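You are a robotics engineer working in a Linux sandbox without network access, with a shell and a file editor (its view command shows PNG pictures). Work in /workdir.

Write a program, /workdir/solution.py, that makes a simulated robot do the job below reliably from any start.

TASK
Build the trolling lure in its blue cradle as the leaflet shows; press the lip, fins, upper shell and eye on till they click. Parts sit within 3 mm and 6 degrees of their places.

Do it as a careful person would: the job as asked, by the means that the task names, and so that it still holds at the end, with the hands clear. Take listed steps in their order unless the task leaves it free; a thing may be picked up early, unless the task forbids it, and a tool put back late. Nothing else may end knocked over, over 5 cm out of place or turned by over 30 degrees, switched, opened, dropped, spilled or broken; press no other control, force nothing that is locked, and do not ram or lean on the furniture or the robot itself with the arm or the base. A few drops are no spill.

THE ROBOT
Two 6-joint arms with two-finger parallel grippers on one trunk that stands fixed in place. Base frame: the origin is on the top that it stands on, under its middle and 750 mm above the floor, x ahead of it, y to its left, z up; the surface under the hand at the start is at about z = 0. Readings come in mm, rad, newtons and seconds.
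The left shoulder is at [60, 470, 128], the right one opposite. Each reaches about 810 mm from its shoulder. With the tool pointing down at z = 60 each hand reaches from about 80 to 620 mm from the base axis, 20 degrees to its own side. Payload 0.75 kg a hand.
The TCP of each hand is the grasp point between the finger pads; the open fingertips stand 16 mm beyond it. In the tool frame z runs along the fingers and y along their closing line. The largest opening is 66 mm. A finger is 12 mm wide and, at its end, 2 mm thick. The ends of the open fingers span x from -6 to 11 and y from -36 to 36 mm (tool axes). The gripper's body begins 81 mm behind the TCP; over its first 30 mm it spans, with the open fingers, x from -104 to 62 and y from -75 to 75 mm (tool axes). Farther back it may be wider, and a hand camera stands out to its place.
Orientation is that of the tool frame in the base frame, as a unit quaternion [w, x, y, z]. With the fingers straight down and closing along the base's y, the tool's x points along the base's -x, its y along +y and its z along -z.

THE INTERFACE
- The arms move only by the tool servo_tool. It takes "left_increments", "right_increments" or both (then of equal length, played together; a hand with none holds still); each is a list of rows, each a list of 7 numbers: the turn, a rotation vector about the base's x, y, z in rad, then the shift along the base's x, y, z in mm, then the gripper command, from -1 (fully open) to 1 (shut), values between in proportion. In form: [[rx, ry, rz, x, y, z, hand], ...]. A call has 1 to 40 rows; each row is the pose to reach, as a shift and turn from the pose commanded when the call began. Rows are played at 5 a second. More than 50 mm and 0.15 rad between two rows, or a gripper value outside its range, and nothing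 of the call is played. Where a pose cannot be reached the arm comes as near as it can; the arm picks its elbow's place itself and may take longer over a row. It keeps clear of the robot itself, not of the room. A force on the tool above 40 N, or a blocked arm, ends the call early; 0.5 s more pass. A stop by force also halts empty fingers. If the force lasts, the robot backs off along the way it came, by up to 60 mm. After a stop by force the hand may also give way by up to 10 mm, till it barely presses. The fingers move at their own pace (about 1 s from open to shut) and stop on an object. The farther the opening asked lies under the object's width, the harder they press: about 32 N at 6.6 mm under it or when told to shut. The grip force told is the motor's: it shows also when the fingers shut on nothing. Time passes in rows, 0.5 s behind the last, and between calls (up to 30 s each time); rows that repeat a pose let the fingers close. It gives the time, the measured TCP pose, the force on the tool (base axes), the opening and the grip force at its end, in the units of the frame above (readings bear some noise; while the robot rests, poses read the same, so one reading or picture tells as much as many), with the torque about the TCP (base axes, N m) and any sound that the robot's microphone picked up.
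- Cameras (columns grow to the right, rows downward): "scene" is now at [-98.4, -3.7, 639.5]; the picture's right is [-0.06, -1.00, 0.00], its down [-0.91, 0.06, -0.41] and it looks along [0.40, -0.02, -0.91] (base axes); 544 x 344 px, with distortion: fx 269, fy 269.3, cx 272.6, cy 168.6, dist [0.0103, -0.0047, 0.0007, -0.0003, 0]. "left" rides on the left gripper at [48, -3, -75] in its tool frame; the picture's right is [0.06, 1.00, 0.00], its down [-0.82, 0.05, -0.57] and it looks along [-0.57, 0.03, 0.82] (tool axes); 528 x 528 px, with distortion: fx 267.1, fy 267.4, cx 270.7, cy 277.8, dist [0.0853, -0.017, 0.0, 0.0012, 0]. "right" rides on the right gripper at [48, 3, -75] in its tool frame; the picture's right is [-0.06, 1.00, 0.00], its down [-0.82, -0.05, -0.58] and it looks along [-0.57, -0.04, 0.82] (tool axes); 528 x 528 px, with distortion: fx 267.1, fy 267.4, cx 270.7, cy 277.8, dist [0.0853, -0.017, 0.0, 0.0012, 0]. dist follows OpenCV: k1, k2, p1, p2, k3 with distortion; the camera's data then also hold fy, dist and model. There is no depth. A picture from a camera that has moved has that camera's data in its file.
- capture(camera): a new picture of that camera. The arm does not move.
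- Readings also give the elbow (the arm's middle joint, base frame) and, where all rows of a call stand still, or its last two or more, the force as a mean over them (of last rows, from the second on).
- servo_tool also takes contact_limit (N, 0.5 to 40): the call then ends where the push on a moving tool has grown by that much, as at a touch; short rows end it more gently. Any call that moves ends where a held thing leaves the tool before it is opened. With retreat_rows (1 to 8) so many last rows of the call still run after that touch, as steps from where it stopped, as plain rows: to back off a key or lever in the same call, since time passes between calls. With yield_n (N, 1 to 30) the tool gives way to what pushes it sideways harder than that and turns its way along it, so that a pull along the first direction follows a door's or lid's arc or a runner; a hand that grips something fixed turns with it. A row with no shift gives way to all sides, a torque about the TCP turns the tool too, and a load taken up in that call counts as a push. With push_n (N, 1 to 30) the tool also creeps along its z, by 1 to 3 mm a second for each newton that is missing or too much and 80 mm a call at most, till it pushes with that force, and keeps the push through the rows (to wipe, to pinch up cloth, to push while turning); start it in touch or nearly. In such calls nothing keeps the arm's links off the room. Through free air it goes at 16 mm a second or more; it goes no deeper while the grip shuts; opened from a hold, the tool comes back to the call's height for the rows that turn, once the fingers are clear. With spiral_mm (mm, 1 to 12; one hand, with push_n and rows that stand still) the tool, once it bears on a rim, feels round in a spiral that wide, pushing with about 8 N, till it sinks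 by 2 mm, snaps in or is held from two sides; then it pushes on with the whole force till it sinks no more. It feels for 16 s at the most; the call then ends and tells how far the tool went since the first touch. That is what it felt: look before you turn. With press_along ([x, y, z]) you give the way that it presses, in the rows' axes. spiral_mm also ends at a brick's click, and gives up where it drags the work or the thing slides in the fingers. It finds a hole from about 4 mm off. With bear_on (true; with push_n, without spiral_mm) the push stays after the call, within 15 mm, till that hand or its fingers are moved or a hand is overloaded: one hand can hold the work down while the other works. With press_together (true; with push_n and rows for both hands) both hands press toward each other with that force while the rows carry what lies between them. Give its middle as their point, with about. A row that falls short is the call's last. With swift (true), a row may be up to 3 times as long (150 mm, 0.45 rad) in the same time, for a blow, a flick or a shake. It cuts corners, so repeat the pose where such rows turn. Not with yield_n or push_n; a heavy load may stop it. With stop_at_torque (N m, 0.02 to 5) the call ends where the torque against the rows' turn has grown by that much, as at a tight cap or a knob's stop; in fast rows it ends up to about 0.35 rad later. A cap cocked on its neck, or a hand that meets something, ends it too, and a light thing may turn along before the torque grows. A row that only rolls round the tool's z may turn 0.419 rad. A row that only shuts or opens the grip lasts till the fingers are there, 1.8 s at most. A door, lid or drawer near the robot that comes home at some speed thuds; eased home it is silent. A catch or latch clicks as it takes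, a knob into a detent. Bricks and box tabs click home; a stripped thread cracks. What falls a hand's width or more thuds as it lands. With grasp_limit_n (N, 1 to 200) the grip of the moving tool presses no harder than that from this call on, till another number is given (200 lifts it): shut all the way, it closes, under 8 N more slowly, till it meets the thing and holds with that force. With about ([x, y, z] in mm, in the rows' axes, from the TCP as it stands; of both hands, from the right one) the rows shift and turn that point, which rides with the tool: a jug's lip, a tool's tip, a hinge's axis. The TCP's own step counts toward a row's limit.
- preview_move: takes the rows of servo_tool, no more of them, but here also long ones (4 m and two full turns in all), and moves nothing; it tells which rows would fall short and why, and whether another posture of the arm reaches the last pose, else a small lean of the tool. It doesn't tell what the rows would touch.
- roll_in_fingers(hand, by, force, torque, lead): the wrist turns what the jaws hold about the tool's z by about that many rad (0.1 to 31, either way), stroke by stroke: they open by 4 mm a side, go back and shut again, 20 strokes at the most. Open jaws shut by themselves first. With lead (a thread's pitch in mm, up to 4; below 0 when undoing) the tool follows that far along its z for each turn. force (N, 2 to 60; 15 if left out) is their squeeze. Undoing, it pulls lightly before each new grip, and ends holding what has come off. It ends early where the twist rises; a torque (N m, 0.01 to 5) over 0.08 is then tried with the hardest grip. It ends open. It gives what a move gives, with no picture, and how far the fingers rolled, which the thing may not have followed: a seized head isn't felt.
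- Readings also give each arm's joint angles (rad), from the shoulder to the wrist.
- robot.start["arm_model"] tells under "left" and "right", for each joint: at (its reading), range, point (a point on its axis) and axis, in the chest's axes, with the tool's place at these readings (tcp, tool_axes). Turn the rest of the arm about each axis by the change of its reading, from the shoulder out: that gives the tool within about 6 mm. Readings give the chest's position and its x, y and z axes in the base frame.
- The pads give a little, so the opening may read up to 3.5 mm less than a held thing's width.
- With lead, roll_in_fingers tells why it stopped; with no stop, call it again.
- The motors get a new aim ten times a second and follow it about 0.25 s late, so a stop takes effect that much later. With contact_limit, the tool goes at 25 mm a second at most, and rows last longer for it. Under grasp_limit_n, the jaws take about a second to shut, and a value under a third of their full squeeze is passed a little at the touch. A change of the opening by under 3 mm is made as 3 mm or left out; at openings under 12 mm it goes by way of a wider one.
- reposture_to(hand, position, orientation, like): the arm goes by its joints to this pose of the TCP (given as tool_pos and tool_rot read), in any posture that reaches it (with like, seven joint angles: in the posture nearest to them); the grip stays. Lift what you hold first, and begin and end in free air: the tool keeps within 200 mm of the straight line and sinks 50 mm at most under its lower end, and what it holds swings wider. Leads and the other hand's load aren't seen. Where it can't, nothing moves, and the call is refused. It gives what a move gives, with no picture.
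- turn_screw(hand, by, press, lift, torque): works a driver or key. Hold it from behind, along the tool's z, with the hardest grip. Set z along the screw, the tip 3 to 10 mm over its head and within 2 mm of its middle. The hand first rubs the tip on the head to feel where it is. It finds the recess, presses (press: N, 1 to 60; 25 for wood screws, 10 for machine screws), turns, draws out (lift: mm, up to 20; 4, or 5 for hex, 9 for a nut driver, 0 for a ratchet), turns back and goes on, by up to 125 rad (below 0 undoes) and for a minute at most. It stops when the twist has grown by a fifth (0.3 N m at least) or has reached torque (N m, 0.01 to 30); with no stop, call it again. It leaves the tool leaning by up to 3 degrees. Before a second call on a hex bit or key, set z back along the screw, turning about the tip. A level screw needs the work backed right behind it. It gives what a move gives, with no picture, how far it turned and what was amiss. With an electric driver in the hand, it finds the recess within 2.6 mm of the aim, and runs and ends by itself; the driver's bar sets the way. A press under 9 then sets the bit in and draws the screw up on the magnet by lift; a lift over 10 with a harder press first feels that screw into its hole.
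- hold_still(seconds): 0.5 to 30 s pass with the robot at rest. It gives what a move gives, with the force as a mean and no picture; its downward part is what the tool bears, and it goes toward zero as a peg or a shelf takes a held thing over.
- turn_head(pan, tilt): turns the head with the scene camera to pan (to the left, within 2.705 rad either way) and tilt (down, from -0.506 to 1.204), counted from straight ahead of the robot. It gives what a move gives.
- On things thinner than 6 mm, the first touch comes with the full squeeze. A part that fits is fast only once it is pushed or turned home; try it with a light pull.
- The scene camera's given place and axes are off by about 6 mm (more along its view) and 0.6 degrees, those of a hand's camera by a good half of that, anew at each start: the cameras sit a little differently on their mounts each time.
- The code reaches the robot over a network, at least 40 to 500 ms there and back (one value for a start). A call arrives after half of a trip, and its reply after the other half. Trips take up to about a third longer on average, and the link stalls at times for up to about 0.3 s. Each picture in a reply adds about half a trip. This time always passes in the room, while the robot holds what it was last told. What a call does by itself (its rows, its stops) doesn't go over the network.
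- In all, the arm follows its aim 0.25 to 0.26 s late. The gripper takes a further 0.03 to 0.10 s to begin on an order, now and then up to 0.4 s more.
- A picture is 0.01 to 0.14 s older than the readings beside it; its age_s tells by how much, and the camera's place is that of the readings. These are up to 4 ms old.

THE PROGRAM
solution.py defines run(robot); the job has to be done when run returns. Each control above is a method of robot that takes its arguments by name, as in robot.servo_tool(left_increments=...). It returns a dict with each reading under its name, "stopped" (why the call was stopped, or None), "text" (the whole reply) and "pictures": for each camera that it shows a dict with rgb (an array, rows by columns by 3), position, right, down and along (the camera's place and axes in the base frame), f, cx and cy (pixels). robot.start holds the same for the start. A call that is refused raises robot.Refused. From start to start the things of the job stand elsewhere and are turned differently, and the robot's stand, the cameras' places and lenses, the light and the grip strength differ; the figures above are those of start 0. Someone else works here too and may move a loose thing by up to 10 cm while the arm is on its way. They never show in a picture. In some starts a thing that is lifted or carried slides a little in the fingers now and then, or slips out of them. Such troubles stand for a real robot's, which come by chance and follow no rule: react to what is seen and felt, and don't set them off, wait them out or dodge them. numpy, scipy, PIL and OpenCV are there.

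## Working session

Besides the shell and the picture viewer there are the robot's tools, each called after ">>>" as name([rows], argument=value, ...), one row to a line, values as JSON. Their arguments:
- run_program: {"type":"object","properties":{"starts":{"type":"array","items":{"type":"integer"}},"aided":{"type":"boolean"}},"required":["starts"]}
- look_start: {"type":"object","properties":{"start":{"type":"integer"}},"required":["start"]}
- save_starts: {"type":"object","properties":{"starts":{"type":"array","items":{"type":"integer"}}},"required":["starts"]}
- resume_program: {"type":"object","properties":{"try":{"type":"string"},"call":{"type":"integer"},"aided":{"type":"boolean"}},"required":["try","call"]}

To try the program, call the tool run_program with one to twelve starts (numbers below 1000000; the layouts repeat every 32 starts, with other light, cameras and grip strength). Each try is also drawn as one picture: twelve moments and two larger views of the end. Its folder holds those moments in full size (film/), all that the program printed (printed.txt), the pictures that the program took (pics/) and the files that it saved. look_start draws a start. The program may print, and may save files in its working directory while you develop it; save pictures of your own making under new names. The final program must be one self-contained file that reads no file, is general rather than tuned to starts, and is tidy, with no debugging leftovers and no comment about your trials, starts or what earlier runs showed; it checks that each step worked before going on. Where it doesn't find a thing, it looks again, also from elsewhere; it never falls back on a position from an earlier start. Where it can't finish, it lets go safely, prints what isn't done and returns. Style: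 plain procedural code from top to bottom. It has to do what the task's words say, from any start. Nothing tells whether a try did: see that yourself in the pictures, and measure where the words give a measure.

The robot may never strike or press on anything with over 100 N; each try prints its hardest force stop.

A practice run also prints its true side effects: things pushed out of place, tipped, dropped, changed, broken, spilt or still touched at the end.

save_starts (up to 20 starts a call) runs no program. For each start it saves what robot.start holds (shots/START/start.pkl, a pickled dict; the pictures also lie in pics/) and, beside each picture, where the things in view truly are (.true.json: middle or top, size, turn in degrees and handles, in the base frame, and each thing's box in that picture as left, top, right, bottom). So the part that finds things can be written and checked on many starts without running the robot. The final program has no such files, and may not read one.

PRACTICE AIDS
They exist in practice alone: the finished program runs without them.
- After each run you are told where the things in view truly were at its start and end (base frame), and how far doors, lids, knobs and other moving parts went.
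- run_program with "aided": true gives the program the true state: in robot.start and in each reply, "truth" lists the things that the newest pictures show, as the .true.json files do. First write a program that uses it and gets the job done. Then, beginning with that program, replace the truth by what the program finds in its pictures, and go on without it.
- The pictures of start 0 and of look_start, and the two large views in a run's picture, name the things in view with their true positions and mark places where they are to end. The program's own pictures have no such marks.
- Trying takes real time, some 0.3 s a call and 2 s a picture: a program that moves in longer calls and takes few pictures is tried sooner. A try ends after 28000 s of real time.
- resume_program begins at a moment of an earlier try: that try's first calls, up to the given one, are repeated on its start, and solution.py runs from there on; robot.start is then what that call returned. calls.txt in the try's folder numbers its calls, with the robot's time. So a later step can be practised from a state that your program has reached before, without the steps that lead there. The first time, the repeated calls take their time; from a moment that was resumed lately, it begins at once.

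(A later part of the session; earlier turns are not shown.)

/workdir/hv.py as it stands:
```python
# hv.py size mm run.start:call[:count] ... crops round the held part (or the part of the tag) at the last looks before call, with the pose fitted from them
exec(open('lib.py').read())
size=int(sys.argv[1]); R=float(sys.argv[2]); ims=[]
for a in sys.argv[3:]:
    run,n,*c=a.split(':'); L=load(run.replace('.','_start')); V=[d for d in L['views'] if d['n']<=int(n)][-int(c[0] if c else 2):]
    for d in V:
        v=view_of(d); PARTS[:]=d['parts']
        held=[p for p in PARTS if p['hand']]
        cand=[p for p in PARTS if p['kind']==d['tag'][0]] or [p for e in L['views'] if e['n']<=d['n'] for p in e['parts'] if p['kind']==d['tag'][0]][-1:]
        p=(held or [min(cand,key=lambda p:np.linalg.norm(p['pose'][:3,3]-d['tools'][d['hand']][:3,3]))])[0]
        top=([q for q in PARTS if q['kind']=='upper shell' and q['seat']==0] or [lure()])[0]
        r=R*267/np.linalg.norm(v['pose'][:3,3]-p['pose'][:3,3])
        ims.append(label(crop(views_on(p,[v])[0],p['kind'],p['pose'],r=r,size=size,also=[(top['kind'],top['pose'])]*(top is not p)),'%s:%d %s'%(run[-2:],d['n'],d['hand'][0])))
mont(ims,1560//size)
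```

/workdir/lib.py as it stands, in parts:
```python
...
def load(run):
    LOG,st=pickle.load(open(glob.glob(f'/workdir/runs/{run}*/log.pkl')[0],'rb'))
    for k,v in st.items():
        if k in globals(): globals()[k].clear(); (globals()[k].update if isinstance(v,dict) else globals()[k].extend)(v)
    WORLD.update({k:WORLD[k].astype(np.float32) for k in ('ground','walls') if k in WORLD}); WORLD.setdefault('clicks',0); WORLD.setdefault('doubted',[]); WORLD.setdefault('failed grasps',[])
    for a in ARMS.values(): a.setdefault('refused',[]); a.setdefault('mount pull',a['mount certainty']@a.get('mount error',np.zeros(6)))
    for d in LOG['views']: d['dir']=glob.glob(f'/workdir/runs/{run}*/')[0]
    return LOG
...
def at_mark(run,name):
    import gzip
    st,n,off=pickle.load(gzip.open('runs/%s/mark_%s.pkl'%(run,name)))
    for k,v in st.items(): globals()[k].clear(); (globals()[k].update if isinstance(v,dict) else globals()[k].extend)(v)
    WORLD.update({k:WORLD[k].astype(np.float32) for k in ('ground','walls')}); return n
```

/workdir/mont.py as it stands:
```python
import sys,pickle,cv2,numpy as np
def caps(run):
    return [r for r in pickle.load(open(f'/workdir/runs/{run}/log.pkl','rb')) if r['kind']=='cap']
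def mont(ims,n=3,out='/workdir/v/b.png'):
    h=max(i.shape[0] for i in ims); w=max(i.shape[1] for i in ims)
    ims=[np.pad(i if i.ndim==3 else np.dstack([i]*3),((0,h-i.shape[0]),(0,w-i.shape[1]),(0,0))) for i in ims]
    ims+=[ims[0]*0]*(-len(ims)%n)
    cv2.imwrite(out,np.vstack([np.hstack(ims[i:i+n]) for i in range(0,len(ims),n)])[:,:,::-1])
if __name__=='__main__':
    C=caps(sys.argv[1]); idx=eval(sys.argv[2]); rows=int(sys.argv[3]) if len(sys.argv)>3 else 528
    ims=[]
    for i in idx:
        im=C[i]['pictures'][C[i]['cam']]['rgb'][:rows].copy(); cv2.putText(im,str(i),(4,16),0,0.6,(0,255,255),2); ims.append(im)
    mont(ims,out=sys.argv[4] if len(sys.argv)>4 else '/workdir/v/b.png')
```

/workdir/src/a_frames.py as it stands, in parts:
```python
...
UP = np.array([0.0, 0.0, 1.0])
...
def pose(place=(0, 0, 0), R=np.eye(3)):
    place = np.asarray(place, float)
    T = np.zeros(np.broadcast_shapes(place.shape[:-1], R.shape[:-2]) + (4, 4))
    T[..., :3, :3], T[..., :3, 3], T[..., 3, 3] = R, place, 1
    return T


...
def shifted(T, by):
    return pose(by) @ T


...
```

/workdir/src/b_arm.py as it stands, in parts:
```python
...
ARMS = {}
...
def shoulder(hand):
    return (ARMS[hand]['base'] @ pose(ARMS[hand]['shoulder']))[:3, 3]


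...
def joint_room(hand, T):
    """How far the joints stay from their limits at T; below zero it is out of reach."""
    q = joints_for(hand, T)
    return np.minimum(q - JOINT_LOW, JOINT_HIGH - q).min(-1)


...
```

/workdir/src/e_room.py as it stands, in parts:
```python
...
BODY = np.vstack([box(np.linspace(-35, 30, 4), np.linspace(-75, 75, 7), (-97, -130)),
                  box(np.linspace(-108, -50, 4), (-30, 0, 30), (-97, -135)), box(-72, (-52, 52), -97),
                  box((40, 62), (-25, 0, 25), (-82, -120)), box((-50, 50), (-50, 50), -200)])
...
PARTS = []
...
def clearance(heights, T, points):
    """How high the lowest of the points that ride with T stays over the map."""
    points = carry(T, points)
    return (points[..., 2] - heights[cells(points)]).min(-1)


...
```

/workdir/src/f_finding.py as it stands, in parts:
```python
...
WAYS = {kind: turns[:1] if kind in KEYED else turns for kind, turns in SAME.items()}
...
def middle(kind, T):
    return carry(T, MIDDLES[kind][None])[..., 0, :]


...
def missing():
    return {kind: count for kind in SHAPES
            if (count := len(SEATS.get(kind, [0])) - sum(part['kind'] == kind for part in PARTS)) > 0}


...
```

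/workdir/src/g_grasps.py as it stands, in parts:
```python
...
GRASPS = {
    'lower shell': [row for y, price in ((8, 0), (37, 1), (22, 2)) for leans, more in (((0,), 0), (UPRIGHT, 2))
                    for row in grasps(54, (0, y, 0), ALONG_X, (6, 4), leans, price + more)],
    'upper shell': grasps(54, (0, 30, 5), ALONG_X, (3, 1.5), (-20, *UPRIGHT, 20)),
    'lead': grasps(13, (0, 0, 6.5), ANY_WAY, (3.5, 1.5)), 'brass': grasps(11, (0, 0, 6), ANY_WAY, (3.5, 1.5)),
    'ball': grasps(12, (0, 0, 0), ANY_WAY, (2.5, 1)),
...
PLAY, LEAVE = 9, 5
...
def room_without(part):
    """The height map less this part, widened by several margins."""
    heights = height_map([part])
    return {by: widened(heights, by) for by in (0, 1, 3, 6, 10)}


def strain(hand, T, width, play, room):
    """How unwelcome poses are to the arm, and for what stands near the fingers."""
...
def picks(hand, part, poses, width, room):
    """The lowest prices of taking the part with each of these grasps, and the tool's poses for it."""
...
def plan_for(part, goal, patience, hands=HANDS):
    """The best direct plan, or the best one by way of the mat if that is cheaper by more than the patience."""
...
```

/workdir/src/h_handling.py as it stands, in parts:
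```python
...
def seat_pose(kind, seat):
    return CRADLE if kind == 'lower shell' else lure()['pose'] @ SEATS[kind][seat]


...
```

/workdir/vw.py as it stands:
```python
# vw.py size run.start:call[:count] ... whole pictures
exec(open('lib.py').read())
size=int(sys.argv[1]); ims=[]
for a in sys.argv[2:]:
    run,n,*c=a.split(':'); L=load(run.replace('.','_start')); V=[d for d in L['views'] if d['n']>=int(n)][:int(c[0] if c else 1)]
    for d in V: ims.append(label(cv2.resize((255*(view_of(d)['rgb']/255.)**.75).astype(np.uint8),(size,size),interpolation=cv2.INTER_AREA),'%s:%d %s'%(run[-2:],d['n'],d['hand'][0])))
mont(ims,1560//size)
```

```bash
cd /workdir && python3 sm.py 037_start16 'swivel 1' | cut -c1-2500; python3 sm.py 037_start20 'eye' | cut -c1-2500; python3 sm.py 037_start23 'lead' | cut -c1-1500;  python3 sm.py 037_start24 'ball 2' | cut -c1-1500;  python3 sm.py 037_start25 'belly' | cut -c1-1500
```

```text
16 511 swivel 1: L1.3 w8.6@533 mmmmm h1.4 s.55 {rolled } Lr9.1 {park both} w8.6@616 {down [-0.1 -0.1 -0.7] r[0.6 0.2 0.3] [ 1.1 -0} Lr15. w8.6@648 {down [-2.8 2.7 -0.9] r[-1.5 -0.7 -0.2] [ 0.8 } Lr21. w8.6@675 {down [-3. 3.6 -0.7] r[-1.3 -0.5 -0.2] [ 1.1 0} Lr27. w8.6@704 {down [-1.9 1.7 -0.8] r[-1.2 -0.6 0.4] [ 0.89 } Lr33. w8.6@731 {down [-1.4 0.7 0.8] r[-2.5 -1.2 -0.2] [ 1.2 -} L36. w8.6@761 m {bumped } m {bumped } m {bumped } m {bumped } m {bumped } m {bumped } m {bumped } m {bumped } m {bumped } m {bumped } m {bumped } m {bumped } m {bumped } m {bumped } m {bumped } m {bumped } m {bumped } m {bumped } m {bumped } m {bumped } {down [-1.5 0.8 -0.9] r[1.1 1. 0.3] [ 0.01 1. } Lr39. w8.6@962 {down [-0.6 0.8 -0.9] r[-1.9 -0.8 -0.3] [ 0.98} Lr45. w8.6@993 {down [-2.9 4.2 -1.2] r[-1.6 -0.8 0.1] [ 0.79 } Lr51. w8.6@1019 <stoppedinrow3(> {down [-1.5 0.5 3.6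] r[-1.1 -0.7 0.1] [ 1.28 -} Lr57. w8.6@1045 {down [-2.7 1.4 -0.4] r[-0.8 -0.5 -0. ] [2.2 0} Lr63. w8.6@1077 {down [ 1.9 -1.8 -0.7] r[-0.3 -2.1 0.2] [-0.2 } Lr69. w8.6@1110 {down [-2.8 3.4 1. ] r[-1.4 -1. -0.4] [ 0.8 -0} Lr75. w8.6@1133 {down [-4. 2.8 -1.2] r[-1.7 -1. 0.1] [ 2.11 0.} Lr81. w8.6@1168 {down [-1.1 4. -1.4] r[-0.6 0.1 -0.5] [ 1.9 -0} Lr87. w8.6@1196 {down [-4. 3.6 -0.9] r[-1.8 -1. -0.5] [ 4.37 -} Lr93. w8.6@1223 {down [-2.2 2. -0.7] r[-2.1 -1.1 -0. ] [ 1.49 } Lr99. w8.6@1252 {down [-3.3 2.1 -0.9] r[-2. -1.2 -0.4] [ 2.27 } Lr105 w8.6@1279 {down [ 0.8 -3.4 -0.9] r[-2.1 -1.4 -0.3] [0.4 } Lr111 w8.6@1312 {down [-3.6 4.8 -1.2] r[-1. -0.6 -0.5] [ 1.7 -} Lr117 w8.6@1340 {down [-2.2 0.6 -1. ] r[-0.5 -0.1 -0.2] [ 1. -} Lr123 w8.6@1369 {down [-3.8 1.2 -1.1] r[-2. -1.4 -0.1] [ 1.59 } Lr129 w8.6@1406 {down [-3.7 4.4 -1.4] r[-1.5 -0.7 -0.1] [ 2.46} Lr135 w8.6@1434 {down [-2.9 1.6 -0.8] r[-0.4 -0.2 -0.3] [ 1.59} {park both}
20 816 eye 0: Rr30. w12.4@834 {down [-2.3 -1.4 -1. ] r[-0.4 1.6 0.4] [2.1 0.} Rr45. w12.7@873 {down [-0.8 0.6 0.4] r[ 1.8 -1.2 -0.1] [2.8 1.} S Rr51. w12.4@902 {down [-5.7 -3.1 -1.1] r[ 0.4 0.1 -0. ] [ 0.4 } Rr46. w12.4@933 {down [-1.5 0.3 -0.1] r[-0. 0.7 -0.4] [-3.7 -5} S Rr64. w12.4@966 {down [ 0.8 0.3 -1. ] r[0.2 0.4 0.2] [-4.7 -3.} Rr58. w12.4@1000 {down [ 4.2 2. -0.3] r[ 0.7 0.1 -0.3] [-5.3 -3} Rr75. w12.4@1044 {down [-0.4 1.1 -1.2] r[ 0.9 0.1 -0.2] [ 0.6 -} Rr81. w12.4@1077 {down [-2.2 0.8 -1. ] r[ 0.8 -1.1 0. ] [-3.3 -} Rr77. w12.7@1112 {down [ 1.5 4.5 50.7] r[-1.8 -0.7 -0.3] [ 0.2 } S Lr80. w12.4@1154 {down [ 0.1 0.1 -1.4] r[ 0.1 -0.5 0. ] [-0.1 -} S Lr85. w13.5@1183 {down [-0.3 3.8 -1.3] r[ 0.3 -0.2 -0. ] [ 0. -} S Lr105 c.28 SSSSS Lr83. w12.4@1239 {down [ 2.1 -0.8 -0.4] r[-1.2 -0.7 -0.1] [-3.1} Lr111 w12.4@1273 {down [ 0.4 -1.3 -0.1] r[ 0.3 -0.5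 0.3] [-1.4 } S Lr117 w12.7@1305 {down [ 1.3 0.2 -0.1] r[ 0.3 -0.2 -0. ] [-0.2 } Lr123 w13.0@1336 {down [1.1 1.7 0.5] r[ 0.1 -0.6 0.1] [-2. 0.6 } S Lr109 w12.4@1374 {down [ 1.3 2. -0.3] r[-0.2 -0.3 0.2] [-2.7 1.} Lr135 w12.7@1410 {down [ 3.9 2.1 -0.1] r[-0.2 0. 0.1] [-0.2 7.4} S Lr141 w12.4@1443 {down [-0.2 0.3 1.3] r[-0.2 -0.6 0.2] [-2. 1. } Lr147 w12.4@1475 {down [2.3 2.6 0.4] r[ 0.2 -0.5 0.4] [-0.7 6.7} S Lr153 w12.4@1505 {down [1. 1. 2.1] r[-0.7 -0.5 -0.2] [-2.2 1.6 } Lr158 w12.4@1539 {down [-1. 0.9 -0.3] r[-1. -0.2 0.2] [0.5 5.1 } S Lr143 w12.4@1568 {down [-2. -3.5 0.3] r[-0.9 -0.4 0.2] [-0.2 8.} Lr171 w12.4@1609 {down [ 0.4 1.5 -0.6] r[-0.4 -0.9 0.1] [-0.5 1} S {park both}
23 120 lead 0: L0.1 w11.5@138 mmm h1.4 s.58
23 167 lead 1: SSSS Linf S Linf SSSSSSSSSSSS {park both}
24 399 ball 2: SSS R8.8 w0.0@519 SSSSSSSSSSSS L7.9 c.00 SSSSSSSSSSSS R10. w0.0@799 SSSSSSSSSSSS {park both}
25 604 belly fin 0: Rr36. w7.6@625 {down [-1.2 -0.2 0.6] r[-0.4 0.2 0.1] [0.1 1.2} S R17. w0.0@656 S R20. w0.0@680 S R8.6 w0.0@705 SSSSSSSSSSSS R9.2 <stoppedinrow4(> w0.0@835 SSSSSSSSSSSS R11. w0.0@966 SSSSSSSSSSSS {park both}
```

```bash
cd /workdir && awk '$1>=511 && $1<=790' runs/037_start16/trace.txt | grep -vE ' (watch|at|lure|shut|lifted) ' | cut -c1-190 | head -70
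```

```text
511 seat [ 0.1 0.2 -0. ] r[-0.2 -0.1 -0.2] 0.58 2
511 ===== swivel 1
511 MARK swivel1 768
511 plan left swivel@[22.1 88.5 23.1] s0.72 False 1.36
517 confirm swivel@[22.1 88.5 23.1] s0.72 swivel@[22. 88.7 23.1] s0.66
517 rested [ 0.1 -0. 0.3] r[ 1.5 3.3 -0.3] 0.64 0.66
540 held [-0.6 -0.1 -0.4] r[-2.3 0.4 -0.1] 0.69
540 miss [ 1.8 -3.4 -10.9] r[ 1.3 -0.2 0.3]
551 held [-0.2 0.1 0.1] r[-2. -0.7 -0.1] 0.73
551 miss [-0.3 -1.1 0.8] r[ 2.5 -1.6 0.3]
563 held [-0.1 -0.1 0.3] r[-1. -0.9 0.2] 0.71
563 miss [-0.8 0.8 0.1] r[ 0.9 -0.8 0.7]
573 held [-0.1 0. -0. ] r[-0.2 0.2 -0.2] 0.69
573 miss [-0.4 -0.8 0.7] r[ 0.6 -0.7 0.4]
583 held [-0. 0.1 0.3] r[ 0. -0.6 -0.1] 0.69
583 miss [0.6 0.3 0.2] r[ 0.7 -0.7 0.2]
594 low [0.8 0.33 1.41] [ 1.38 -2.31 11.5 ]
600 seat [-0.1 0.1 -0.1] r[-0.1 -0.1 -0.2] 0.55 2
600 rolled
600 plan left swivel@[21.9 26.4 23.1] s0.71 True 9.10
600 park both
610 confirm swivel@[21.9 26.4 23.1] s0.71 swivel@[22. 26.8 23.3] s0.66
610 rested [ 0. -0.1 0.1] r[1. 0.2 0. ] 0.65 0.66
624 down [-0.1 -0.1 -0.7] r[0.6 0.2 0.3] [ 1.1 -0.31 12.8 ]
632 rested [0. 0.1 0.3] r[-5.2 1. -0.1] 0.74 0.76
632 plan left swivel@[70.3 21.6 15. ] s0.76 True 15.07
638 confirm swivel@[70.3 21.6 15. ] s0.76 swivel@[70.5 21.6 14.9] s0.76
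638 rested [-0. 0.1 0.3] r[ 1.4 0.9 -0.1] 0.75 0.76
653 down [-2.8 2.7 -0.9] r[-1.5 -0.7 -0.2] [ 0.8 -0.11 6.6 ]
661 rested [-0. -0. 0.1] r[-5.2 0.3 0.1] 0.76 0.78
661 plan left swivel@[67.3 24.5 15. ] s0.79 True 21.07
667 confirm swivel@[67.3 24.5 15. ] s0.79 swivel@[67.4 24.5 15.2] s0.76
667 rested [-0. 0. 0.2] r[-1.5 0.9 -0.1] 0.76 0.77
680 down [-3. 3.6 -0.7] r[-1.3 -0.5 -0.2] [ 1.1 0.29 12.9 ]
688 rested [-0. -0. -0.1] r[-5.8 -0.2 0.1] 0.75 0.77
688 plan left swivel@[67.2 24.9 15. ] s0.77 True 27.07
694 confirm swivel@[67.2 24.9 15. ] s0.77 swivel@[67.2 24.9 15.1] s0.76
694 rested [-0. -0. 0.2] r[0. 0.9 0.1] 0.76 0.76
709 down [-1.9 1.7 -0.8] r[-1.2 -0.6 0.4] [ 0.89 -0.71 5.5 ]
717 rested [0. 0. 0.4] r[-6.5 1.5 -0.1] 0.74 0.75
717 plan left swivel@[67.9 23.7 15. ] s0.75 True 33.07
723 confirm swivel@[67.9 23.7 15. ] s0.75 swivel@[68.1 23.7 15. ] s0.75
723 rested [-0.1 0.1 0.5] r[ 0.5 1.6 -0.2] 0.73 0.74
737 down [-1.4 0.7 0.8] r[-2.5 -1.2 -0.2] [ 1.2 -0.31 13.5 ]
745 rested [-0. 0. 0.4] r[-6. 0.9 -0. ] 0.75 0.76
745 plan left swivel@[69. 22. 14.9] s0.77 False 36.37
751 confirm swivel@[69. 22. 14.9] s0.77 swivel@[69.1 22. 15. ] s0.76
751 rested [-0. 0. 0.2] r[-0.7 0.8 -0. ] 0.75 0.76
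767 held [ 0.3 -0.2 0.3] r[-0.6 -1. 0.1] 0.66
767 miss [ 0.8 -1.8 -14. ] r[ 0.4 -1.3 0.5]
772 bumped
776 held [-0.4 -0.2 -0.1] r[-0.8 0.6 -0.2] 0.69
776 miss [-0.8 2. -7. ] r[ 2.6 -0.3 0.4]
781 bumped
785 held [ 0.3 0.1 -0.3] r[-0.5 -0.2 -0.2] 0.69
785 miss [-1.3 1.1 -6.8] r[ 0.8 -0.1 0. ]
789 bumped
```

```bash
cd /workdir && python3 hv.py 260 32 037.16:560:2 037.16:575:2 037.16:606:3 037.16:638:3 037.16:665:2 037.16:752:3 037.16:775:2 037.16:1425:1
```

```text
(no output)
```

View /workdir/v/b.png

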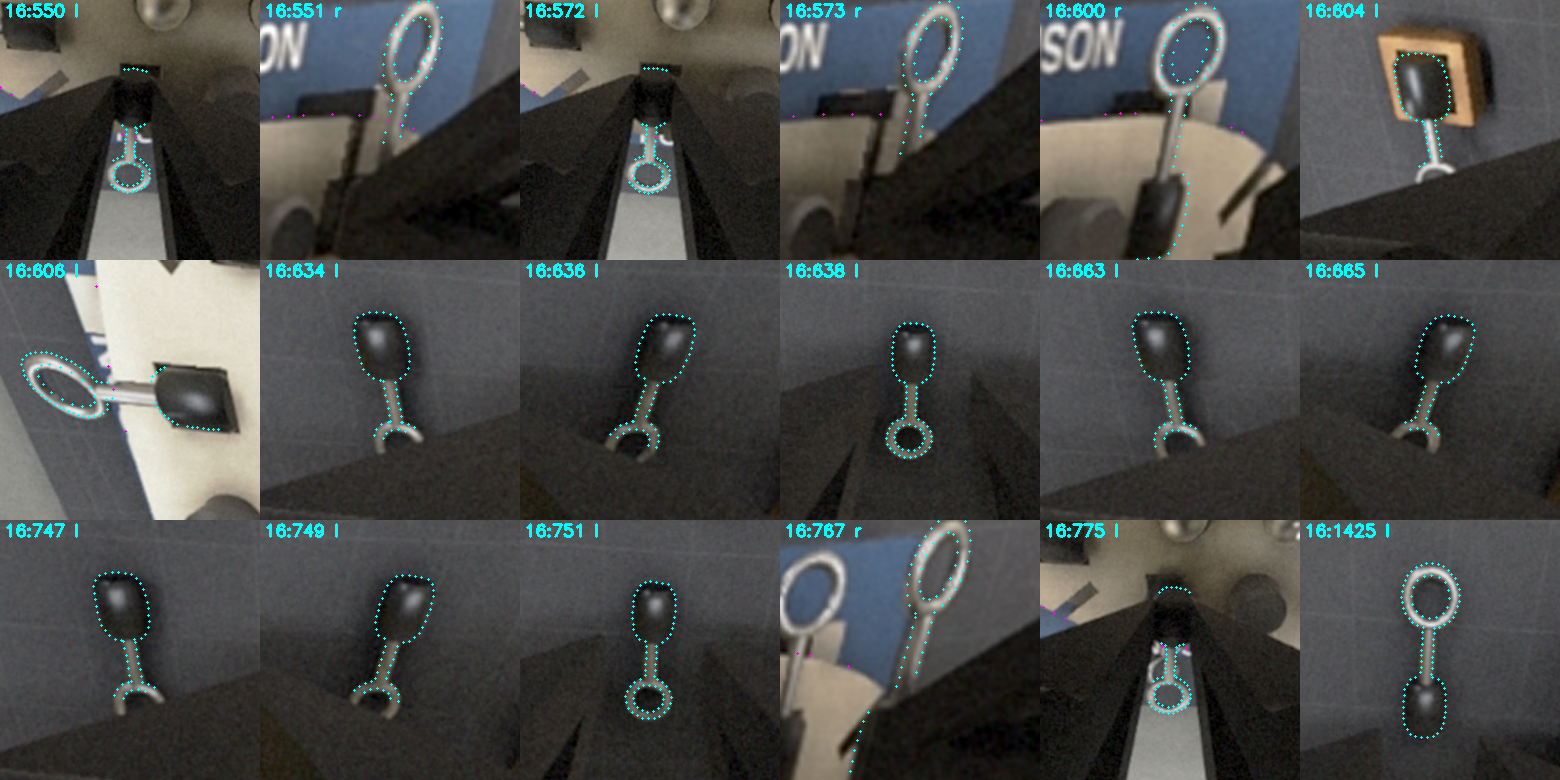

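```bash
cd /workdir && awk '$1>=816 && $1<=1100' runs/037_start20/trace.txt | grep -vE ' (watch|at|lure|shut|lifted) ' | cut -c1-170 | head -50; cat src/d_parts.py | sed -n 1,110p
```

```text
816 ===== eye 0
816 MARK eye0 1318
816 plan right eye@[ 101.2 -295.5 17.6] s0.56 True 30.66
824 confirm eye@[ 101.2 -295.5 17.6] s0.56 eye@[ 100.6 -294.5 17.6] s0.36
824 rested [-0.3 0.9 -0.1] r[-0.4 -1.2 -0.7] 0.47 0.37
842 down [-2.3 -1.4 -1. ] r[-0.4 1.6 0.4] [2.1 0.6 3.5]
851 rested [ 0.2 -0. -0.7] r[ 1.7 5.1 -0.8] 0.70 0.75
851 plan right eye@[ 5.9 -68.5 17.2] s0.75 True 45.09
857 confirm eye@[ 5.9 -68.5 17.2] s0.75 eye@[ 5.8 -68.4 17.6] s0.80
857 rested [-0.1 0.2 -0.4] r[-1.6 -1.2 0.6] 0.75 0.80
881 down [-0.8 0.6 0.4] r[ 1.8 -1.2 -0.1] [2.8 1.3 5.4]
891 rested [-0. 0. -0.] r[-0.5 -0.5 -0.1] 0.81 0.81
891 search eye 2 False {}
891 plan right eye@[ 16.1 -82.1 17.1] s0.81 True 51.83
893 confirm eye@[ 16.1 -82.1 17.1] s0.81 eye@[ 16. -82.1 17.1] s0.38
893 rested [-0. 0. 0.] r[-0.3 -0.1 -0.2] 0.77 0.77
909 down [-5.7 -3.1 -1.1] r[ 0.4 0.1 -0. ] [ 0.4 -1. 2.3]
918 rested [-0. -0. 1.3] r[-18.2 -14. -0.4] 0.62 0.75
918 plan right eye@[ 0.2 -69.2 17.5] s0.75 True 46.21
924 confirm eye@[ 0.2 -69.2 17.5] s0.75 eye@[ 0.2 -69.2 17.4] s0.60
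924 rested [-0. -0.1 0.1] r[-1.6 -1.3 -1.4] 0.59 0.60
942 down [-1.5 0.3 -0.1] r[-0. 0.7 -0.4] [-3.7 -5.7 7.9]
952 rested [-0.1 0. -0.2] r[-0.3 -2.4 -0.2] 0.68 0.71
952 search eye 2 False {}
952 plan right eye@[-17.1 -41.1 17.2] s0.70 True 64.76
960 confirm eye@[-17.1 -41.1 17.2] s0.70 eye@[-17.1 -41. 17.3] s0.70
960 rested [ 0.2 -0.1 -0.1] r[ 2.7 4.3 -0.8] 0.67 0.71
975 down [ 0.8 0.3 -1. ] r[0.2 0.4 0.2] [-4.7 -3.5 4.7]
984 rested [-0. -0. 1.5] r[-13.6 -16.5 -1.3] 0.63 0.76
984 plan right eye@[ -1.2 -57.9 17.5] s0.75 True 58.41
994 confirm eye@[ -1.2 -57.9 17.5] s0.75 eye@[ -1.1 -57.9 17.5] s0.52
994 rested [0. 0. 0.] r[-1.2 -0.4 0.3] 0.52 0.52
1010 down [ 4.2 2. -0.3] r[ 0.7 0.1 -0.3] [-5.3 -3.6 5.4]
1020 rested [-0.1 0.1 -0.6] r[-3.5 -3. -1.1] 0.67 0.71
1020 plan right eye@[ -2.3 -53. 17.2] s0.72 True 75.40
1027 confirm eye@[ -2.3 -53. 17.2] s0.72 eye@[ -2.3 -53. 17.5] s0.40
1027 rested [ 0. 0. -0.2] r[ 0.3 1.1 -0.1] 0.39 0.40
1052 down [-0.4 1.1 -1.2] r[ 0.9 0.1 -0.2] [ 0.6 -2.4 10. ]
1062 rested [-0.1 0.3 -0.2] r[-5. -2.4 0.6] 0.86 0.88
1062 plan right eye@[ -0.5 -58.5 17.2] s0.89 True 81.09
1068 confirm eye@[ -0.5 -58.5 17.2] s0.89 eye@[ -0.6 -58.5 17.3] s0.60
1068 rested [ 0.2 -0. -0.1] r[ 1.1 4. -0.9] 0.59 0.60
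1085 down [-2.2 0.8 -1. ] r[ 0.8 -1.1 0. ] [-3.3 -3.7 2.1]
1094 rested [-0.1 0. 1.2] r[-14. -15.2 -1.3] 0.62 0.76
1094 plan right eye@[ -4.1 -56.7 17.5] s0.76 True 77.21


# ---------------------------------------------------------------- the parts
#
# A part is a union of convex pieces, given by their corners. The lure's frame lies in the middle of
# the face between its shells, with y toward the nose and x toward the back.

def prism(corners, half):
    return np.array([(x, y, z) for x, y in corners for z in (-half, half)], float)


def lathe(profile, count=20):
    """A body of revolution about z from (radius, height) pairs."""
    angle = np.arange(count) * 2 * np.pi / count
    grow = 2 / (1 + np.cos(np.pi / count))
    return np.vstack([np.c_[grow * r * np.cos(angle), grow * r * np.sin(angle), np.full(count, z)] for r, z in profile])


def circle(x, y, z, radius, bright, facing=1):
    """Edge points on a circle. Each has a place, an outward direction, the way its face looks and its inner side."""
    angle = np.arange(16) * np.pi / 8
    out = np.c_[np.cos(angle), np.sin(angle), 0 * angle]
    return np.c_[[x, y, z] + radius * out, out, np.tile([0, 0, facing, bright], (16, 1))]


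def on_both_ends(z, radius):
    return np.vstack([circle(0, 0, side * z, radius, EITHER, side) for side in (1, -1)])


def border(corners, z, bright, spacing=4):
    """Edge points round a counter-clockwise polygon."""
    rows = []
    for a, b in zip(np.array(corners, float), np.roll(corners, -1, 0)):
        count = int(np.linalg.norm(b - a) / spacing) + 1
        rows += [[*a + (b - a) * (k + 0.5) / count, z, *unit([b[1] - a[1], a[0] - b[0], 0]), *UP, bright]
                 for k in range(count)]
    return np.array(rows)


def lip_rim():
    """Both edges of the lip's narrow rim, which catches the light."""
    half = [(0, 7)] + [(y, z) for z, y in LIP_PADDLE]
    rows = border([(y, -z) for y, z in half] + half[::-1], 0, BRIGHT, 1.5)
    return np.array([[1.5 * side, y, z, side, 0, 0, 0, out_y, out_z, BRIGHT]
                     for y, z, _, out_y, out_z in rows[:, :5] for side in (1, -1)])


SHELL_WIDTHS = [(-106.2, 11.1), (-79, 16.4), (-54, 20.7), (-29, 24.3), (-10, 26.1), (10, 26.9), (34, 27.4), (52, 26.8),
                (66, 25.6), (81, 22.3), (93, 17.9), (101, 12.8), (106.2, 8.3)]
SHELL_RIM = [(w, y) for y, w in SHELL_WIDTHS] + [(-w, y) for y, w in SHELL_WIDTHS[::-1]]


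def on_dome(x, y):
    """The point of the upper shell's outside over (x, y)."""
    width = np.interp(y, *np.transpose(SHELL_WIDTHS))
    rise = np.maximum(1 - np.abs(x / (width - 0.6)) ** 2.8, 0) ** (1 / 2.8)
    return np.stack(np.broadcast_arrays(x, y, rise * (0.68 * width + 0.5)), -1)


ACROSS = np.outer((-1, 1), (1, .997, .98, .95, .9, .82, .72, .6, .45, .27, .1)).ravel()
DOME = np.vstack([on_dome((w - 0.6) * ACROSS, y) for y, w in SHELL_WIDTHS])


def stripe_marks():
    """The edges of the upper shell's black stripes."""
    rows = []
    for centre, width in ((-80.3, 9.8), (-57, 10), (-31.5, 10.1), (-4, 10.5), (23.5, 10.6), (48.9, 10.7)):
        x = np.interp(centre + 2, *np.transpose(SHELL_WIDTHS)) * np.array([-.72, -.6, -.2, 0, .3, .6])
        for side, bend in ((-1, (4.9, 3.7, .8, 0, -1.25, -3.2)), (1, (-1.4, -.9, -.1, 0, .15, .2))):
            y = centre + side * width / 2 + np.array(bend)
            outward = side * unit(np.c_[-np.gradient(y, x), 1 + 0 * x, 0 * x])
            rows.append(np.c_[on_dome(x, y), outward, np.tile([*UP, DARK], (len(x), 1))])
    return np.vstack(rows)


SEATS = {
    'lead': [pose((-10, 40, 0)), pose((-10, 16, 0))],
    'brass': [pose((-9, -8, 0)), pose((-7, -30, 0))],
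    'ball': [pose((11, y, 0)) for y in (60, 34, 8)],
    'swivel': [pose((2, 90, 0)), pose((-11, 64, 0), spin(2, np.pi / 2)), pose((-5, -52, 0), spin(2, np.pi / 2))],
    'lip': [pose((-9, 83, 0), spin(2, np.radians(40)))],
    'belly fin': [pose((-5, -74, 0))], 'back fin': [pose((13, -24, 0))], 'tail fin': [pose((0, -95, 0))],
    'upper shell': [pose()], 'eye': [pose((5.2, 80.3, 16))]}
HOLES = {'lead': 6.7, 'brass': 5.7, 'ball': 7.0, 'belly fin': 4.7, 'back fin': 4.7, 'tail fin': 4.7}
PEG = lathe([(3.7, -6), (4.5, -5.2), (4.5, 5.2), (3.7, 6)])
PEG_ENDS = on_both_ends(5.5, 4.2)
LIP_PADDLE = [(7, 16.5), (15.8, 24.5), (17.4, 36), (17.2, 41), (15, 45.6), (11.5, 48.4), (7, 49.5)]
TAIL_HALF = [(0, -13.3), (4.6, -13.3), (18.3, -33.3), (18.9, -35.5), (17.8, -38.2), (14.8, -39.6), (0, -35.8)]
RED, GREEN, YELLOW, AMBER, GREY = (1, -1, 0), (-.8, 1.3, -.5), (.5, .5, -1), (1.2, -.6, -.6), (.33, .34, .33)
# pieces; the mix of colours that sets the part off, and its side of the outline; edges on its top
SHAPES = {
    'lower shell': ([DOME * [1, 1, -1]], GREY, None, np.vstack(
        [border(SHELL_RIM, 0, BRIGHT)] + [circle(*T[:3, 3], r, DARK) for kind, r in HOLES.items() for T in SEATS[kind]]
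        + [border(carry(T, box((-5.3, 5.3), (-6.4, 6.4), 0))[[0, 1, 3, 2], :2], 0, DARK) for T in SEATS['swivel']]
        + [border(carry(SEATS['lip'][0], box((-1.7, 1.7), (-.2, 13), 0))[[0, 1, 3, 2], :2], 0, DARK)])),
    'upper shell': ([DOME], YELLOW, BRIGHT, np.vstack([stripe_marks(), circle(*SEATS['eye'][0][:3, 3], 3.2, EITHER)])),
    'lead': ([lathe([(5.4, -11), (6.5, -9.9), (6.5, 9.9), (5.4, 11)])], GREY, EITHER,
             np.vstack([on_both_ends(11, 5.4), on_both_ends(9.9, 6.5)])),
    'brass': ([lathe([(4.5, -10), (5.5, -9), (5.5, 9), (4.5, 10)])], YELLOW, BRIGHT,
              np.vstack([on_both_ends(10, 4.5), on_both_ends(9, 5.5)])),
    'ball': ([lathe([(6.04 * np.sin(a), 6.04 * np.cos(a)) for a in np.linspace(0, np.pi, 11)])], GREY, EITHER, None),
    'swivel': ([lathe([(3.6, -6), (4.7, -4), (5, 0), (4.7, 4), (3.6, 6)]) @ spin(0, np.pi / 2),
                lathe([(1.2, 6), (1.2, 18)], 8) @ spin(0, np.pi / 2),
                lathe([(5, -1), (5.7, -.7), (6, 0), (5.7, .7), (5, 1)]) + [0, 23, 0]], GREY, EITHER,
               on_both_ends(0, 4) + 23 * np.eye(10)[1]),
    'lip': ([box((-1.5, 1.5), (0, 17), (-7, 7)),
             np.array([(x, y, side * z) for z, y in LIP_PADDLE for side in (-1, 1) for x in (-1.5, 1.5)])],
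            GREY, EITHER, lip_rim()),
    'belly fin': ([PEG, box((-14.5, 0), (-4.5, 4.5), (-1.5, 1.5)),
                   prism([(-15.5, 7.2), (-11.3, -19.5), (-21.5, -21), (-23.5, -20.1), (-30.4, -8.5), (-30.8, -5.5),
```

```bash
cd /workdir && python3 hv.py 195 16 037.20:826:3 037.20:862:3 037.20:892:3 037.20:925:3 037.20:958:3 037.20:992:3 037.20:1036:3 037.20:1068:3 037.20:1265:3 037.20:1295:3 037.20:1600:2
```

```text
(no output)
```

View /workdir/v/b.png

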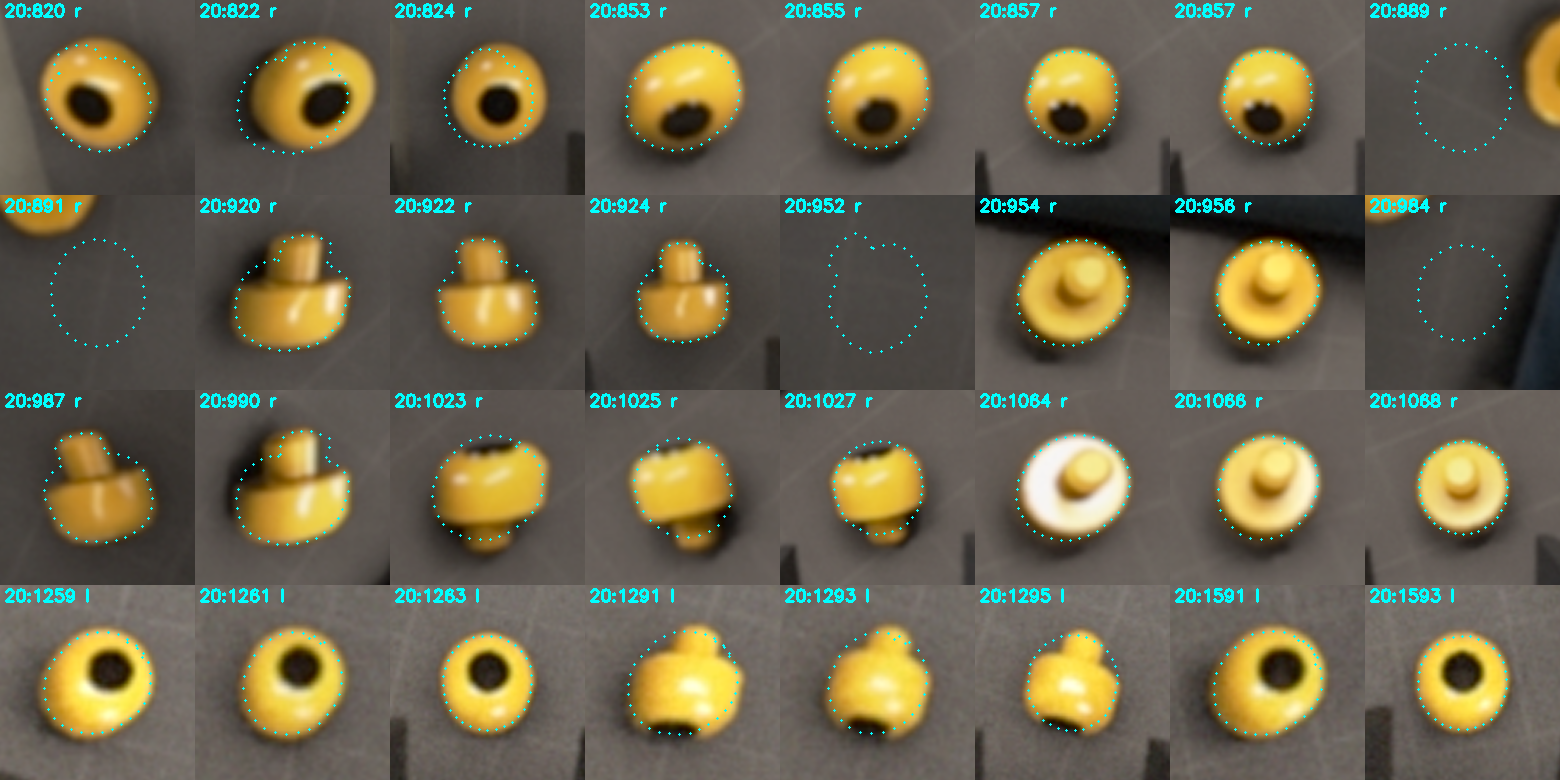

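```bash
cd /workdir && sed -n 110,190p src/d_parts.py; grep -n "^def " src/c_sight.py
```

```text
                   prism([(-15.5, 7.2), (-11.3, -19.5), (-21.5, -21), (-23.5, -20.1), (-30.4, -8.5), (-30.8, -5.5),
                          (-29.4, -3.4)], 1.5)], RED, BRIGHT, PEG_ENDS),
    'back fin': ([PEG, box((0, 14), (-4.5, 4.5), (-1.5, 1.5)),
                  prism([(14.9, 23.7), (30.5, 15.7), (32.5, 13.7), (33.2, 11), (25.3, -22.8), (23.7, -25.6), (21, -27),
                         (10.5, -29.9)], 1.5)], GREEN, BRIGHT, PEG_ENDS),
    'tail fin': ([PEG, box((-4.5, 4.5), (-14, 0), (-1.5, 1.5)), prism(TAIL_HALF, 1.5),
                  prism(TAIL_HALF, 1.5) * [-1, 1, 1]], RED, BRIGHT, PEG_ENDS),
    'eye': ([lathe([(6.4, 0), (7, 1), (7, 4.5), (6, 7), (4, 8.5), (0, 9.3)]), lathe([(3, -5), (3, 0)])],
            AMBER, BRIGHT, circle(0, 0, 8.8, 3.2, DARK))}


def under_face(view, points):
    """Which points the lower shell's face hides."""
    eye, points = carry(inverse(view['face']), view['pose'][None, :3, 3]), carry(inverse(view['face']), points)
    x, y, _ = (points + (eye - points) * (points[:, 2] / (points[:, 2] - eye[:, 2]))[:, None]).T
    return (points[:, 2] < 0.5) & (np.abs(x) < np.interp(y, *np.transpose(SHELL_WIDTHS), left=0, right=0))


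def silhouette(kind, view, T):
    """Points of the part on its outline in a view, with their pixels, outward normals and kinds of edge."""
    pieces, _, bright, marks = SHAPES[kind]
    points, at, normal, hulls, owner = [], [], [], [], []
    for number, piece in enumerate(pieces if bright else []):
        pixels = project(view, carry(T, piece))
        order = cv2.convexHull(pixels.astype(np.float32), returnPoints=False).ravel()
        order = np.append(order, order[0])
        sides = np.diff(pixels[order], axis=0)
        length = np.r_[0, np.cumsum(np.linalg.norm(sides, axis=1))]
        count = int(np.clip(length[-1] / 3, 12, 120))
        walk = np.interp((np.arange(count) + 0.5) / count * length[-1], length, np.arange(len(length)))
        side, share = walk.astype(int), (walk % 1)[:, None]
        outward = unit(sides[:, ::-1] * [1, -1])
        points.append(piece[order[side]] * (1 - share) + piece[order[side + 1]] * share)
        normal.append(outward[side])
        owner.append(np.full(count, number))
        hulls.append((outward, (outward * pixels[order[:-1]]).sum(1)))
    rows = np.zeros((0, 8))
    if bright:
        points, normal, owner = np.vstack(points), np.vstack(normal), np.concatenate(owner)
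        at = project(view, carry(T, points))
        shown = np.all([((at + 1.5 * normal) @ outward.T - level).max(1) > 0 for outward, level in hulls], axis=0)
        rows = np.c_[points, at, normal, np.full(len(at), bright)][shown]
    if marks is not None:
        outward, facing = marks[:, 3:6] @ T[:3, :3].T, marks[:, 6:9] @ T[:3, :3].T
        at, normal = image_normals(view, carry(T, marks[:, :3]), np.cross(facing, outward), outward)
        shown = (facing @ unit(view['pose'][:3, 3] - T[:3, 3]) > 0.25) & (facing[:, 2] > 0.3)
        rows = np.vstack([rows, np.c_[marks[:, :3], at, normal, marks[:, 9]][shown]])
    rows = rows[sample(view['free'], rows[:, 3:5], False) > 0]
    if 'face' in view:
        rows = rows[~under_face(view, carry(T, rows[:, :3]))]
    return rows[:, :3], rows[:, 3:5], rows[:, 5:7], rows[:, 7]


def fit_part(kind, views, T, spread, reaches=(6, 4, 3, 2, 2), expected=None):
    """The part's pose that best fits its edges in the views, and the share of them that was found.

    spread tells how far it may be from the expected pose: about and along the mat's axes, or as a covariance."""
    expected = T if expected is None else expected
    prior = np.linalg.inv(np.diag(np.square(spread)) if np.ndim(spread) == 1 else spread)
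    share = 0.0
    for reach in reaches:
        terms = []
        for view in views:
            points, at, normal, bright = silhouette(kind, view, T)
            if len(points) > 3:
                terms.append((view, points, normal, *find_edges(view, at, normal, bright, reach, SHAPES[kind][1])))
        if not terms:
            return T, 0.0
        weight = np.concatenate([term[4] for term in terms])
        for _ in range(2):
            miss, J = slopes(lambda d: np.hstack([
                ((project(view, carry(displaced(T, d), points)) - found) * normal).sum(-1)
                for view, points, normal, found, _ in terms]), np.zeros(6), POSE_NOISE / 10)
            W = weight / (1 + (3 * miss / reach) ** 2) ** 2 * 4 / reach ** 2
            T = displaced(T, -np.linalg.solve(J.T @ (J * W[:, None]) + prior,
                                              J.T @ (W * miss) + prior @ displacement(expected, T)))
        share = (weight / (1 + (miss / 0.9) ** 2)).mean()
    return T, share
20:def kit_edges():
44:def picture_pose(picture):
49:def make_view(picture, T):
61:def project(view, points, T=None):
71:def rays(view, pixels):
77:def on_level(view, pixels, height):
82:def sample(image, pixels, smooth=True):
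90:def blot(mask, view, points, grow):
99:def without(view, parts, grow=3):
108:def image_normals(view, points, along, outward):
115:def colours(view, pixels):
119:def contrast(inside, outside, bright, tint):
125:def find_edges(view, at, normal, bright, reach, tint=None):
144:def fit_camera(view, edges, expected, doubt, reaches):
165:def rough_camera_poses(view, count=6):
183:def loosened(certainty):
189:def look(robot, hand):
218:def mask_fingers(view, width):
232:def hand_blocks(width, finger=FINGER_BLOCKS):
236:def finger_edges(width):
250:def measure_fingers(view, hand):
263:def find_mat(picture):
```

```bash
cd /workdir && awk '$1>=604 && $1<=850' runs/037_start25/trace.txt | grep -vE ' (watch|lure|shut) ' | cut -c1-170 | head -50; python3 hv.py 260 45 037.25:615:3 037.25:648:3 037.25:672:3 037.25:697:3
```

```text
604 ===== belly fin 0
604 MARK belly fin0 970
604 plan right belly fin@[-169.6 -119.7 4.5] s0.63 True 36.88
615 confirm belly fin@[-169.6 -119.7 4.5] s0.63 belly fin@[-169.9 -119.7 4.6] s0.56
615 rested [-0.2 0.2 -0.4] r[ 1.1 -1.1 0.2] 0.53 0.56
623 at right [-0.3 -0.1 0. ] r[-1.1 0.3 -0.2] lean 40 36.58
625 lifted 7.60
632 down [-1.2 -0.2 0.6] r[-0.4 0.2 0.1] [0.1 1.2 4.6]
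640 rested [-0.1 -0. 0.1] r[ 1. -0.3 0.1] 0.77 0.77
640 search belly fin 2 False {}
640 plan right belly fin@[ -73.1 -139.7 14.4] s0.77 False 17.63
650 confirm belly fin@[ -73.1 -139.7 14.4] s0.77 belly fin@[ -73.1 -139.8 15.1] s0.70
650 rested [ 0.1 -0. 0.3] r[ 2.2 -7.3 -1.1] 0.63 0.70
655 at right [-0.4 0.2 -1.5] r[ 0.2 0.2 -0.1] lean 9 17.58
656 lifted 0.00
664 rested [ 0. -0.1 -0.2] r[ 0.9 -1.4 -0.4] 0.72 0.73
664 search belly fin 2 False {}
664 plan right belly fin@[ -74.9 -140.7 14.4] s0.58 False 20.65
674 confirm belly fin@[ -74.9 -140.7 14.4] s0.58 belly fin@[ -74.7 -140.5 14.9] s0.55
674 rested [ 0.1 -0.2 -0.3] r[-5.1 -3.7 -1.6] 0.59 0.69
679 at right [-0.5 -0.4 -1.2] r[-0.3 0.5 0. ] lean 14 20.77
680 lifted 0.00
688 rested [-0.3 -0.2 8.9] r[0.9 1.1 0.7] 0.41 0.79
688 search belly fin 2 False {}
688 plan right belly fin@[ -70.8 -139.5 14.9] s0.51 False 8.61
698 confirm belly fin@[ -70.8 -139.5 14.9] s0.51 belly fin@[ -70.8 -139.5 14.6] s0.43
698 rested [ 0.1 -0. 0. ] r[ 1.3 -3.2 -1. ] 0.66 0.67
704 at right [-0. 0.3 -1.8] r[-0. 0. 0.7] lean 2 8.59
705 lifted 0.00
714 search belly fin 2 False {'belly fin': 1}
714 search belly fin 2 True {'belly fin': 1}
722 search belly fin 6 False {'belly fin': 1}
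722 search belly fin 6 True {'belly fin': 1}
726 search belly fin 2 False {'belly fin': 1}
726 search belly fin 2 True {'belly fin': 1}
734 search belly fin 6 False {'belly fin': 1}
734 search belly fin 6 True {'belly fin': 1}
778 search belly fin 26 False {'belly fin': 1}
778 search belly fin 26 True {'belly fin': 1}
820 search belly fin 46 False {'belly fin': 1}
820 search belly fin 46 True {'belly fin': 1}
820 rested [-0.1 -0.1 0.1] r[ 1.6 -1.2 -0.2] 0.70 0.71
820 plan right belly fin@[ -72.1 -139.8 14.5] s0.36 False 9.22
826 confirm belly fin@[ -72.1 -139.8 14.5] s0.36 belly fin@[ -71.9 -139.6 14.5] s0.34
826 rested [ 1.6 -0.1 9.1] r[ 0.2 -0.8 -0.5] 0.32 0.67
833 at right [ 0.4 -0.4 -0.7] r[-0.3 -1. -1. ] lean 19 9.76
835 reply stopped in row 4 (right hand): the held thing left the tool; the commanded
835 lifted 0.00
842 search belly fin 2 False {'belly fin': 1}
842 search belly fin 2 True {'belly fin': 1}
```

View /workdir/v/b.png

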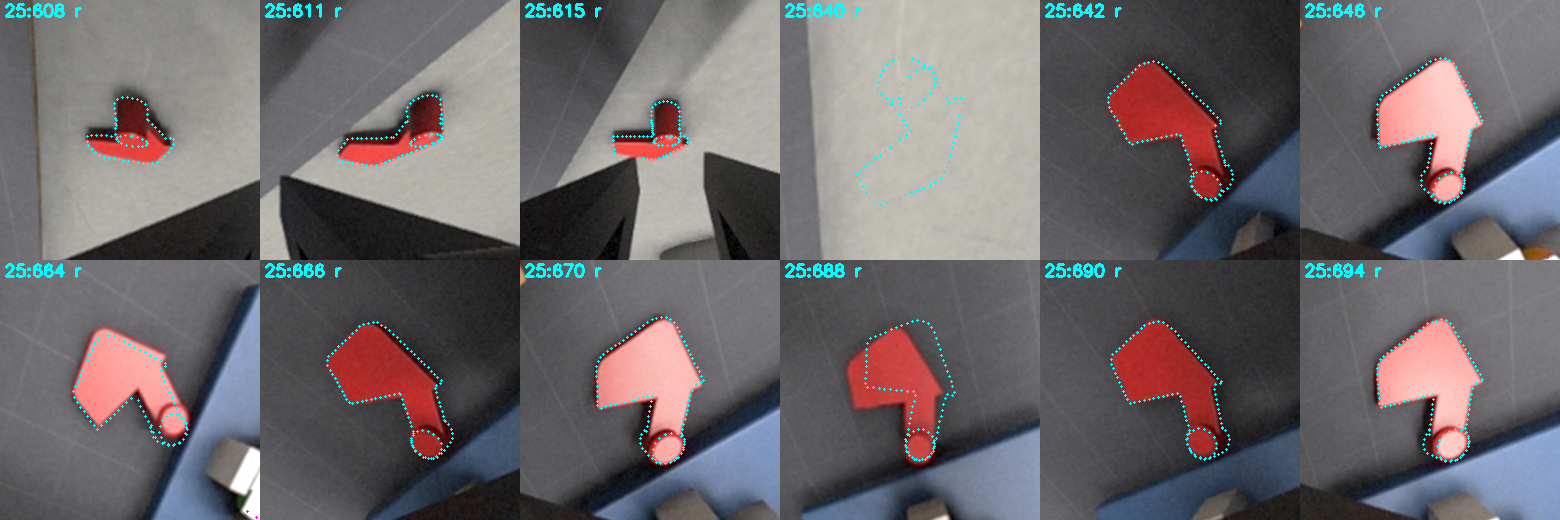

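```bash
cd /workdir && awk '$1>=160' runs/037_start23/trace.txt | cut -c1-150 | head -24; cat > t70.py <<'E'
exec(open('lib.py').read())
L=load('037_start23'); at_mark('037_start23','lead1')
st=pickle.load(open('shots/0/start.pkl','rb')); m=st['arm_model']['left']; print(np.array(m['range']).round(2), ARMS['left']['links'], shoulder('left'), ARMS['left']['base'][:3,3])
print([(p['kind'],middle(p['kind'],p['pose']).round()) for p in PARTS], missing())
part={'kind':'lead','pose':pose((-99,299,21)),'hand':None,'seat':None}; PARTS.append(part)
room=room_without(part)
poses,w,pr=(np.array(c) for c in zip(*GRASPS['lead']))
T=(part['pose']@WAYS['lead'][:,None]@poses).reshape(-1,4,4)
T=T[T[:,2,2]<-.55]
jr=np.minimum(joint_room('left',T),joint_room('left',shifted(T,25*UP))); cl=clearance(room[10],T,BODY)
print(len(T),(jr>0).sum(),(cl>6).sum(),((jr>0)&(cl>6)).sum(), strain('left',T,13,PLAY,room).min())
print(picks('left',part,poses,13,room)[0].min(), plan_for(part,seat_pose('lead',1),9)['price'])
E
python3 t70.py; python3 vw.py 390 037.23:185:8
```

```text
162 low [-0.47 0.52 1.4 ] [ 0.2 -0.9 2.4]
167 lure [-71.9 2.5 43.9] r[ 0.1 -0.2 0. ] 0.87
167 seat [-0.1 0.2 0. ] r[-0.2 -0.2 -0.1] 0.58 2
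167 ===== lead 1
167 MARK lead1 317
212 search lead 19 False {'lead': 1}
212 search lead 19 True {'lead': 1}
259 search lead 39 False {'lead': 1}
259 search lead 39 True {'lead': 1}
259 rested [ 2.9 -1.8 22.1] r[ 0.6 -2.1 0.2] 0.15 0.34
259 plan left lead@[-97.8 47.8 28.7] s0.28 False inf
263 rested [-0.8 -0.3 19.5] r[-0.5 0.3 -1.7] 0.49 0.45
263 search lead 2 False {}
263 plan left lead@[-103.9 59.8 28.3] s0.40 False inf
267 search lead 2 False {'lead': 1}
267 search lead 2 True {'lead': 1}
275 search lead 6 False {'lead': 1}
275 search lead 6 True {'lead': 1}
279 search lead 2 False {'lead': 1}
279 search lead 2 True {'lead': 1}
287 search lead 6 False {'lead': 1}
287 search lead 6 True {'lead': 1}
330 search lead 25 False {'lead': 1}
330 search lead 25 True {'lead': 1}
[[-3.05  3.05]
 [-1.82  1.22]
 [ 0.    0.  ]
 [ 0.03  3.11]
 [-3.05  3.05]
 [-1.83  2.2 ]
 [-3.05  3.05]] [305.89 300.01 199.81] [-152.2  410.8  128. ] [-212.  -59.    0.]
[('lower shell', array([-72.,   2.,  34.])), ('swivel', array([ 22., -35.,  23.])), ('upper shell', array([ 100., -140.,   30.])), ('swivel', array([22., 89., 23.])), ('swivel', array([22., 26., 23.])), ('eye', array([  24., -269.,   17.])), ('back fin', array([  88., -306.,   12.])), ('tail fin', array([-146., -253.,   12.])), ('belly fin', array([-145., -150.,   11.])), ('brass', array([-125.,  146.,   20.])), ('brass', array([-105.,  203.,   20.])), ('lip', array([  16., -209.,   26.])), ('ball', array([175., 136.,   6.])), ('ball', array([-29., 323.,   6.])), ('ball', array([ 24., 189.,  16.])), ('lead', array([-82.,  42.,  44.]))] {'lead': 1}
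1008 706 115 84 18.80063567360861
18.916079451701005 21.85434859594812
```

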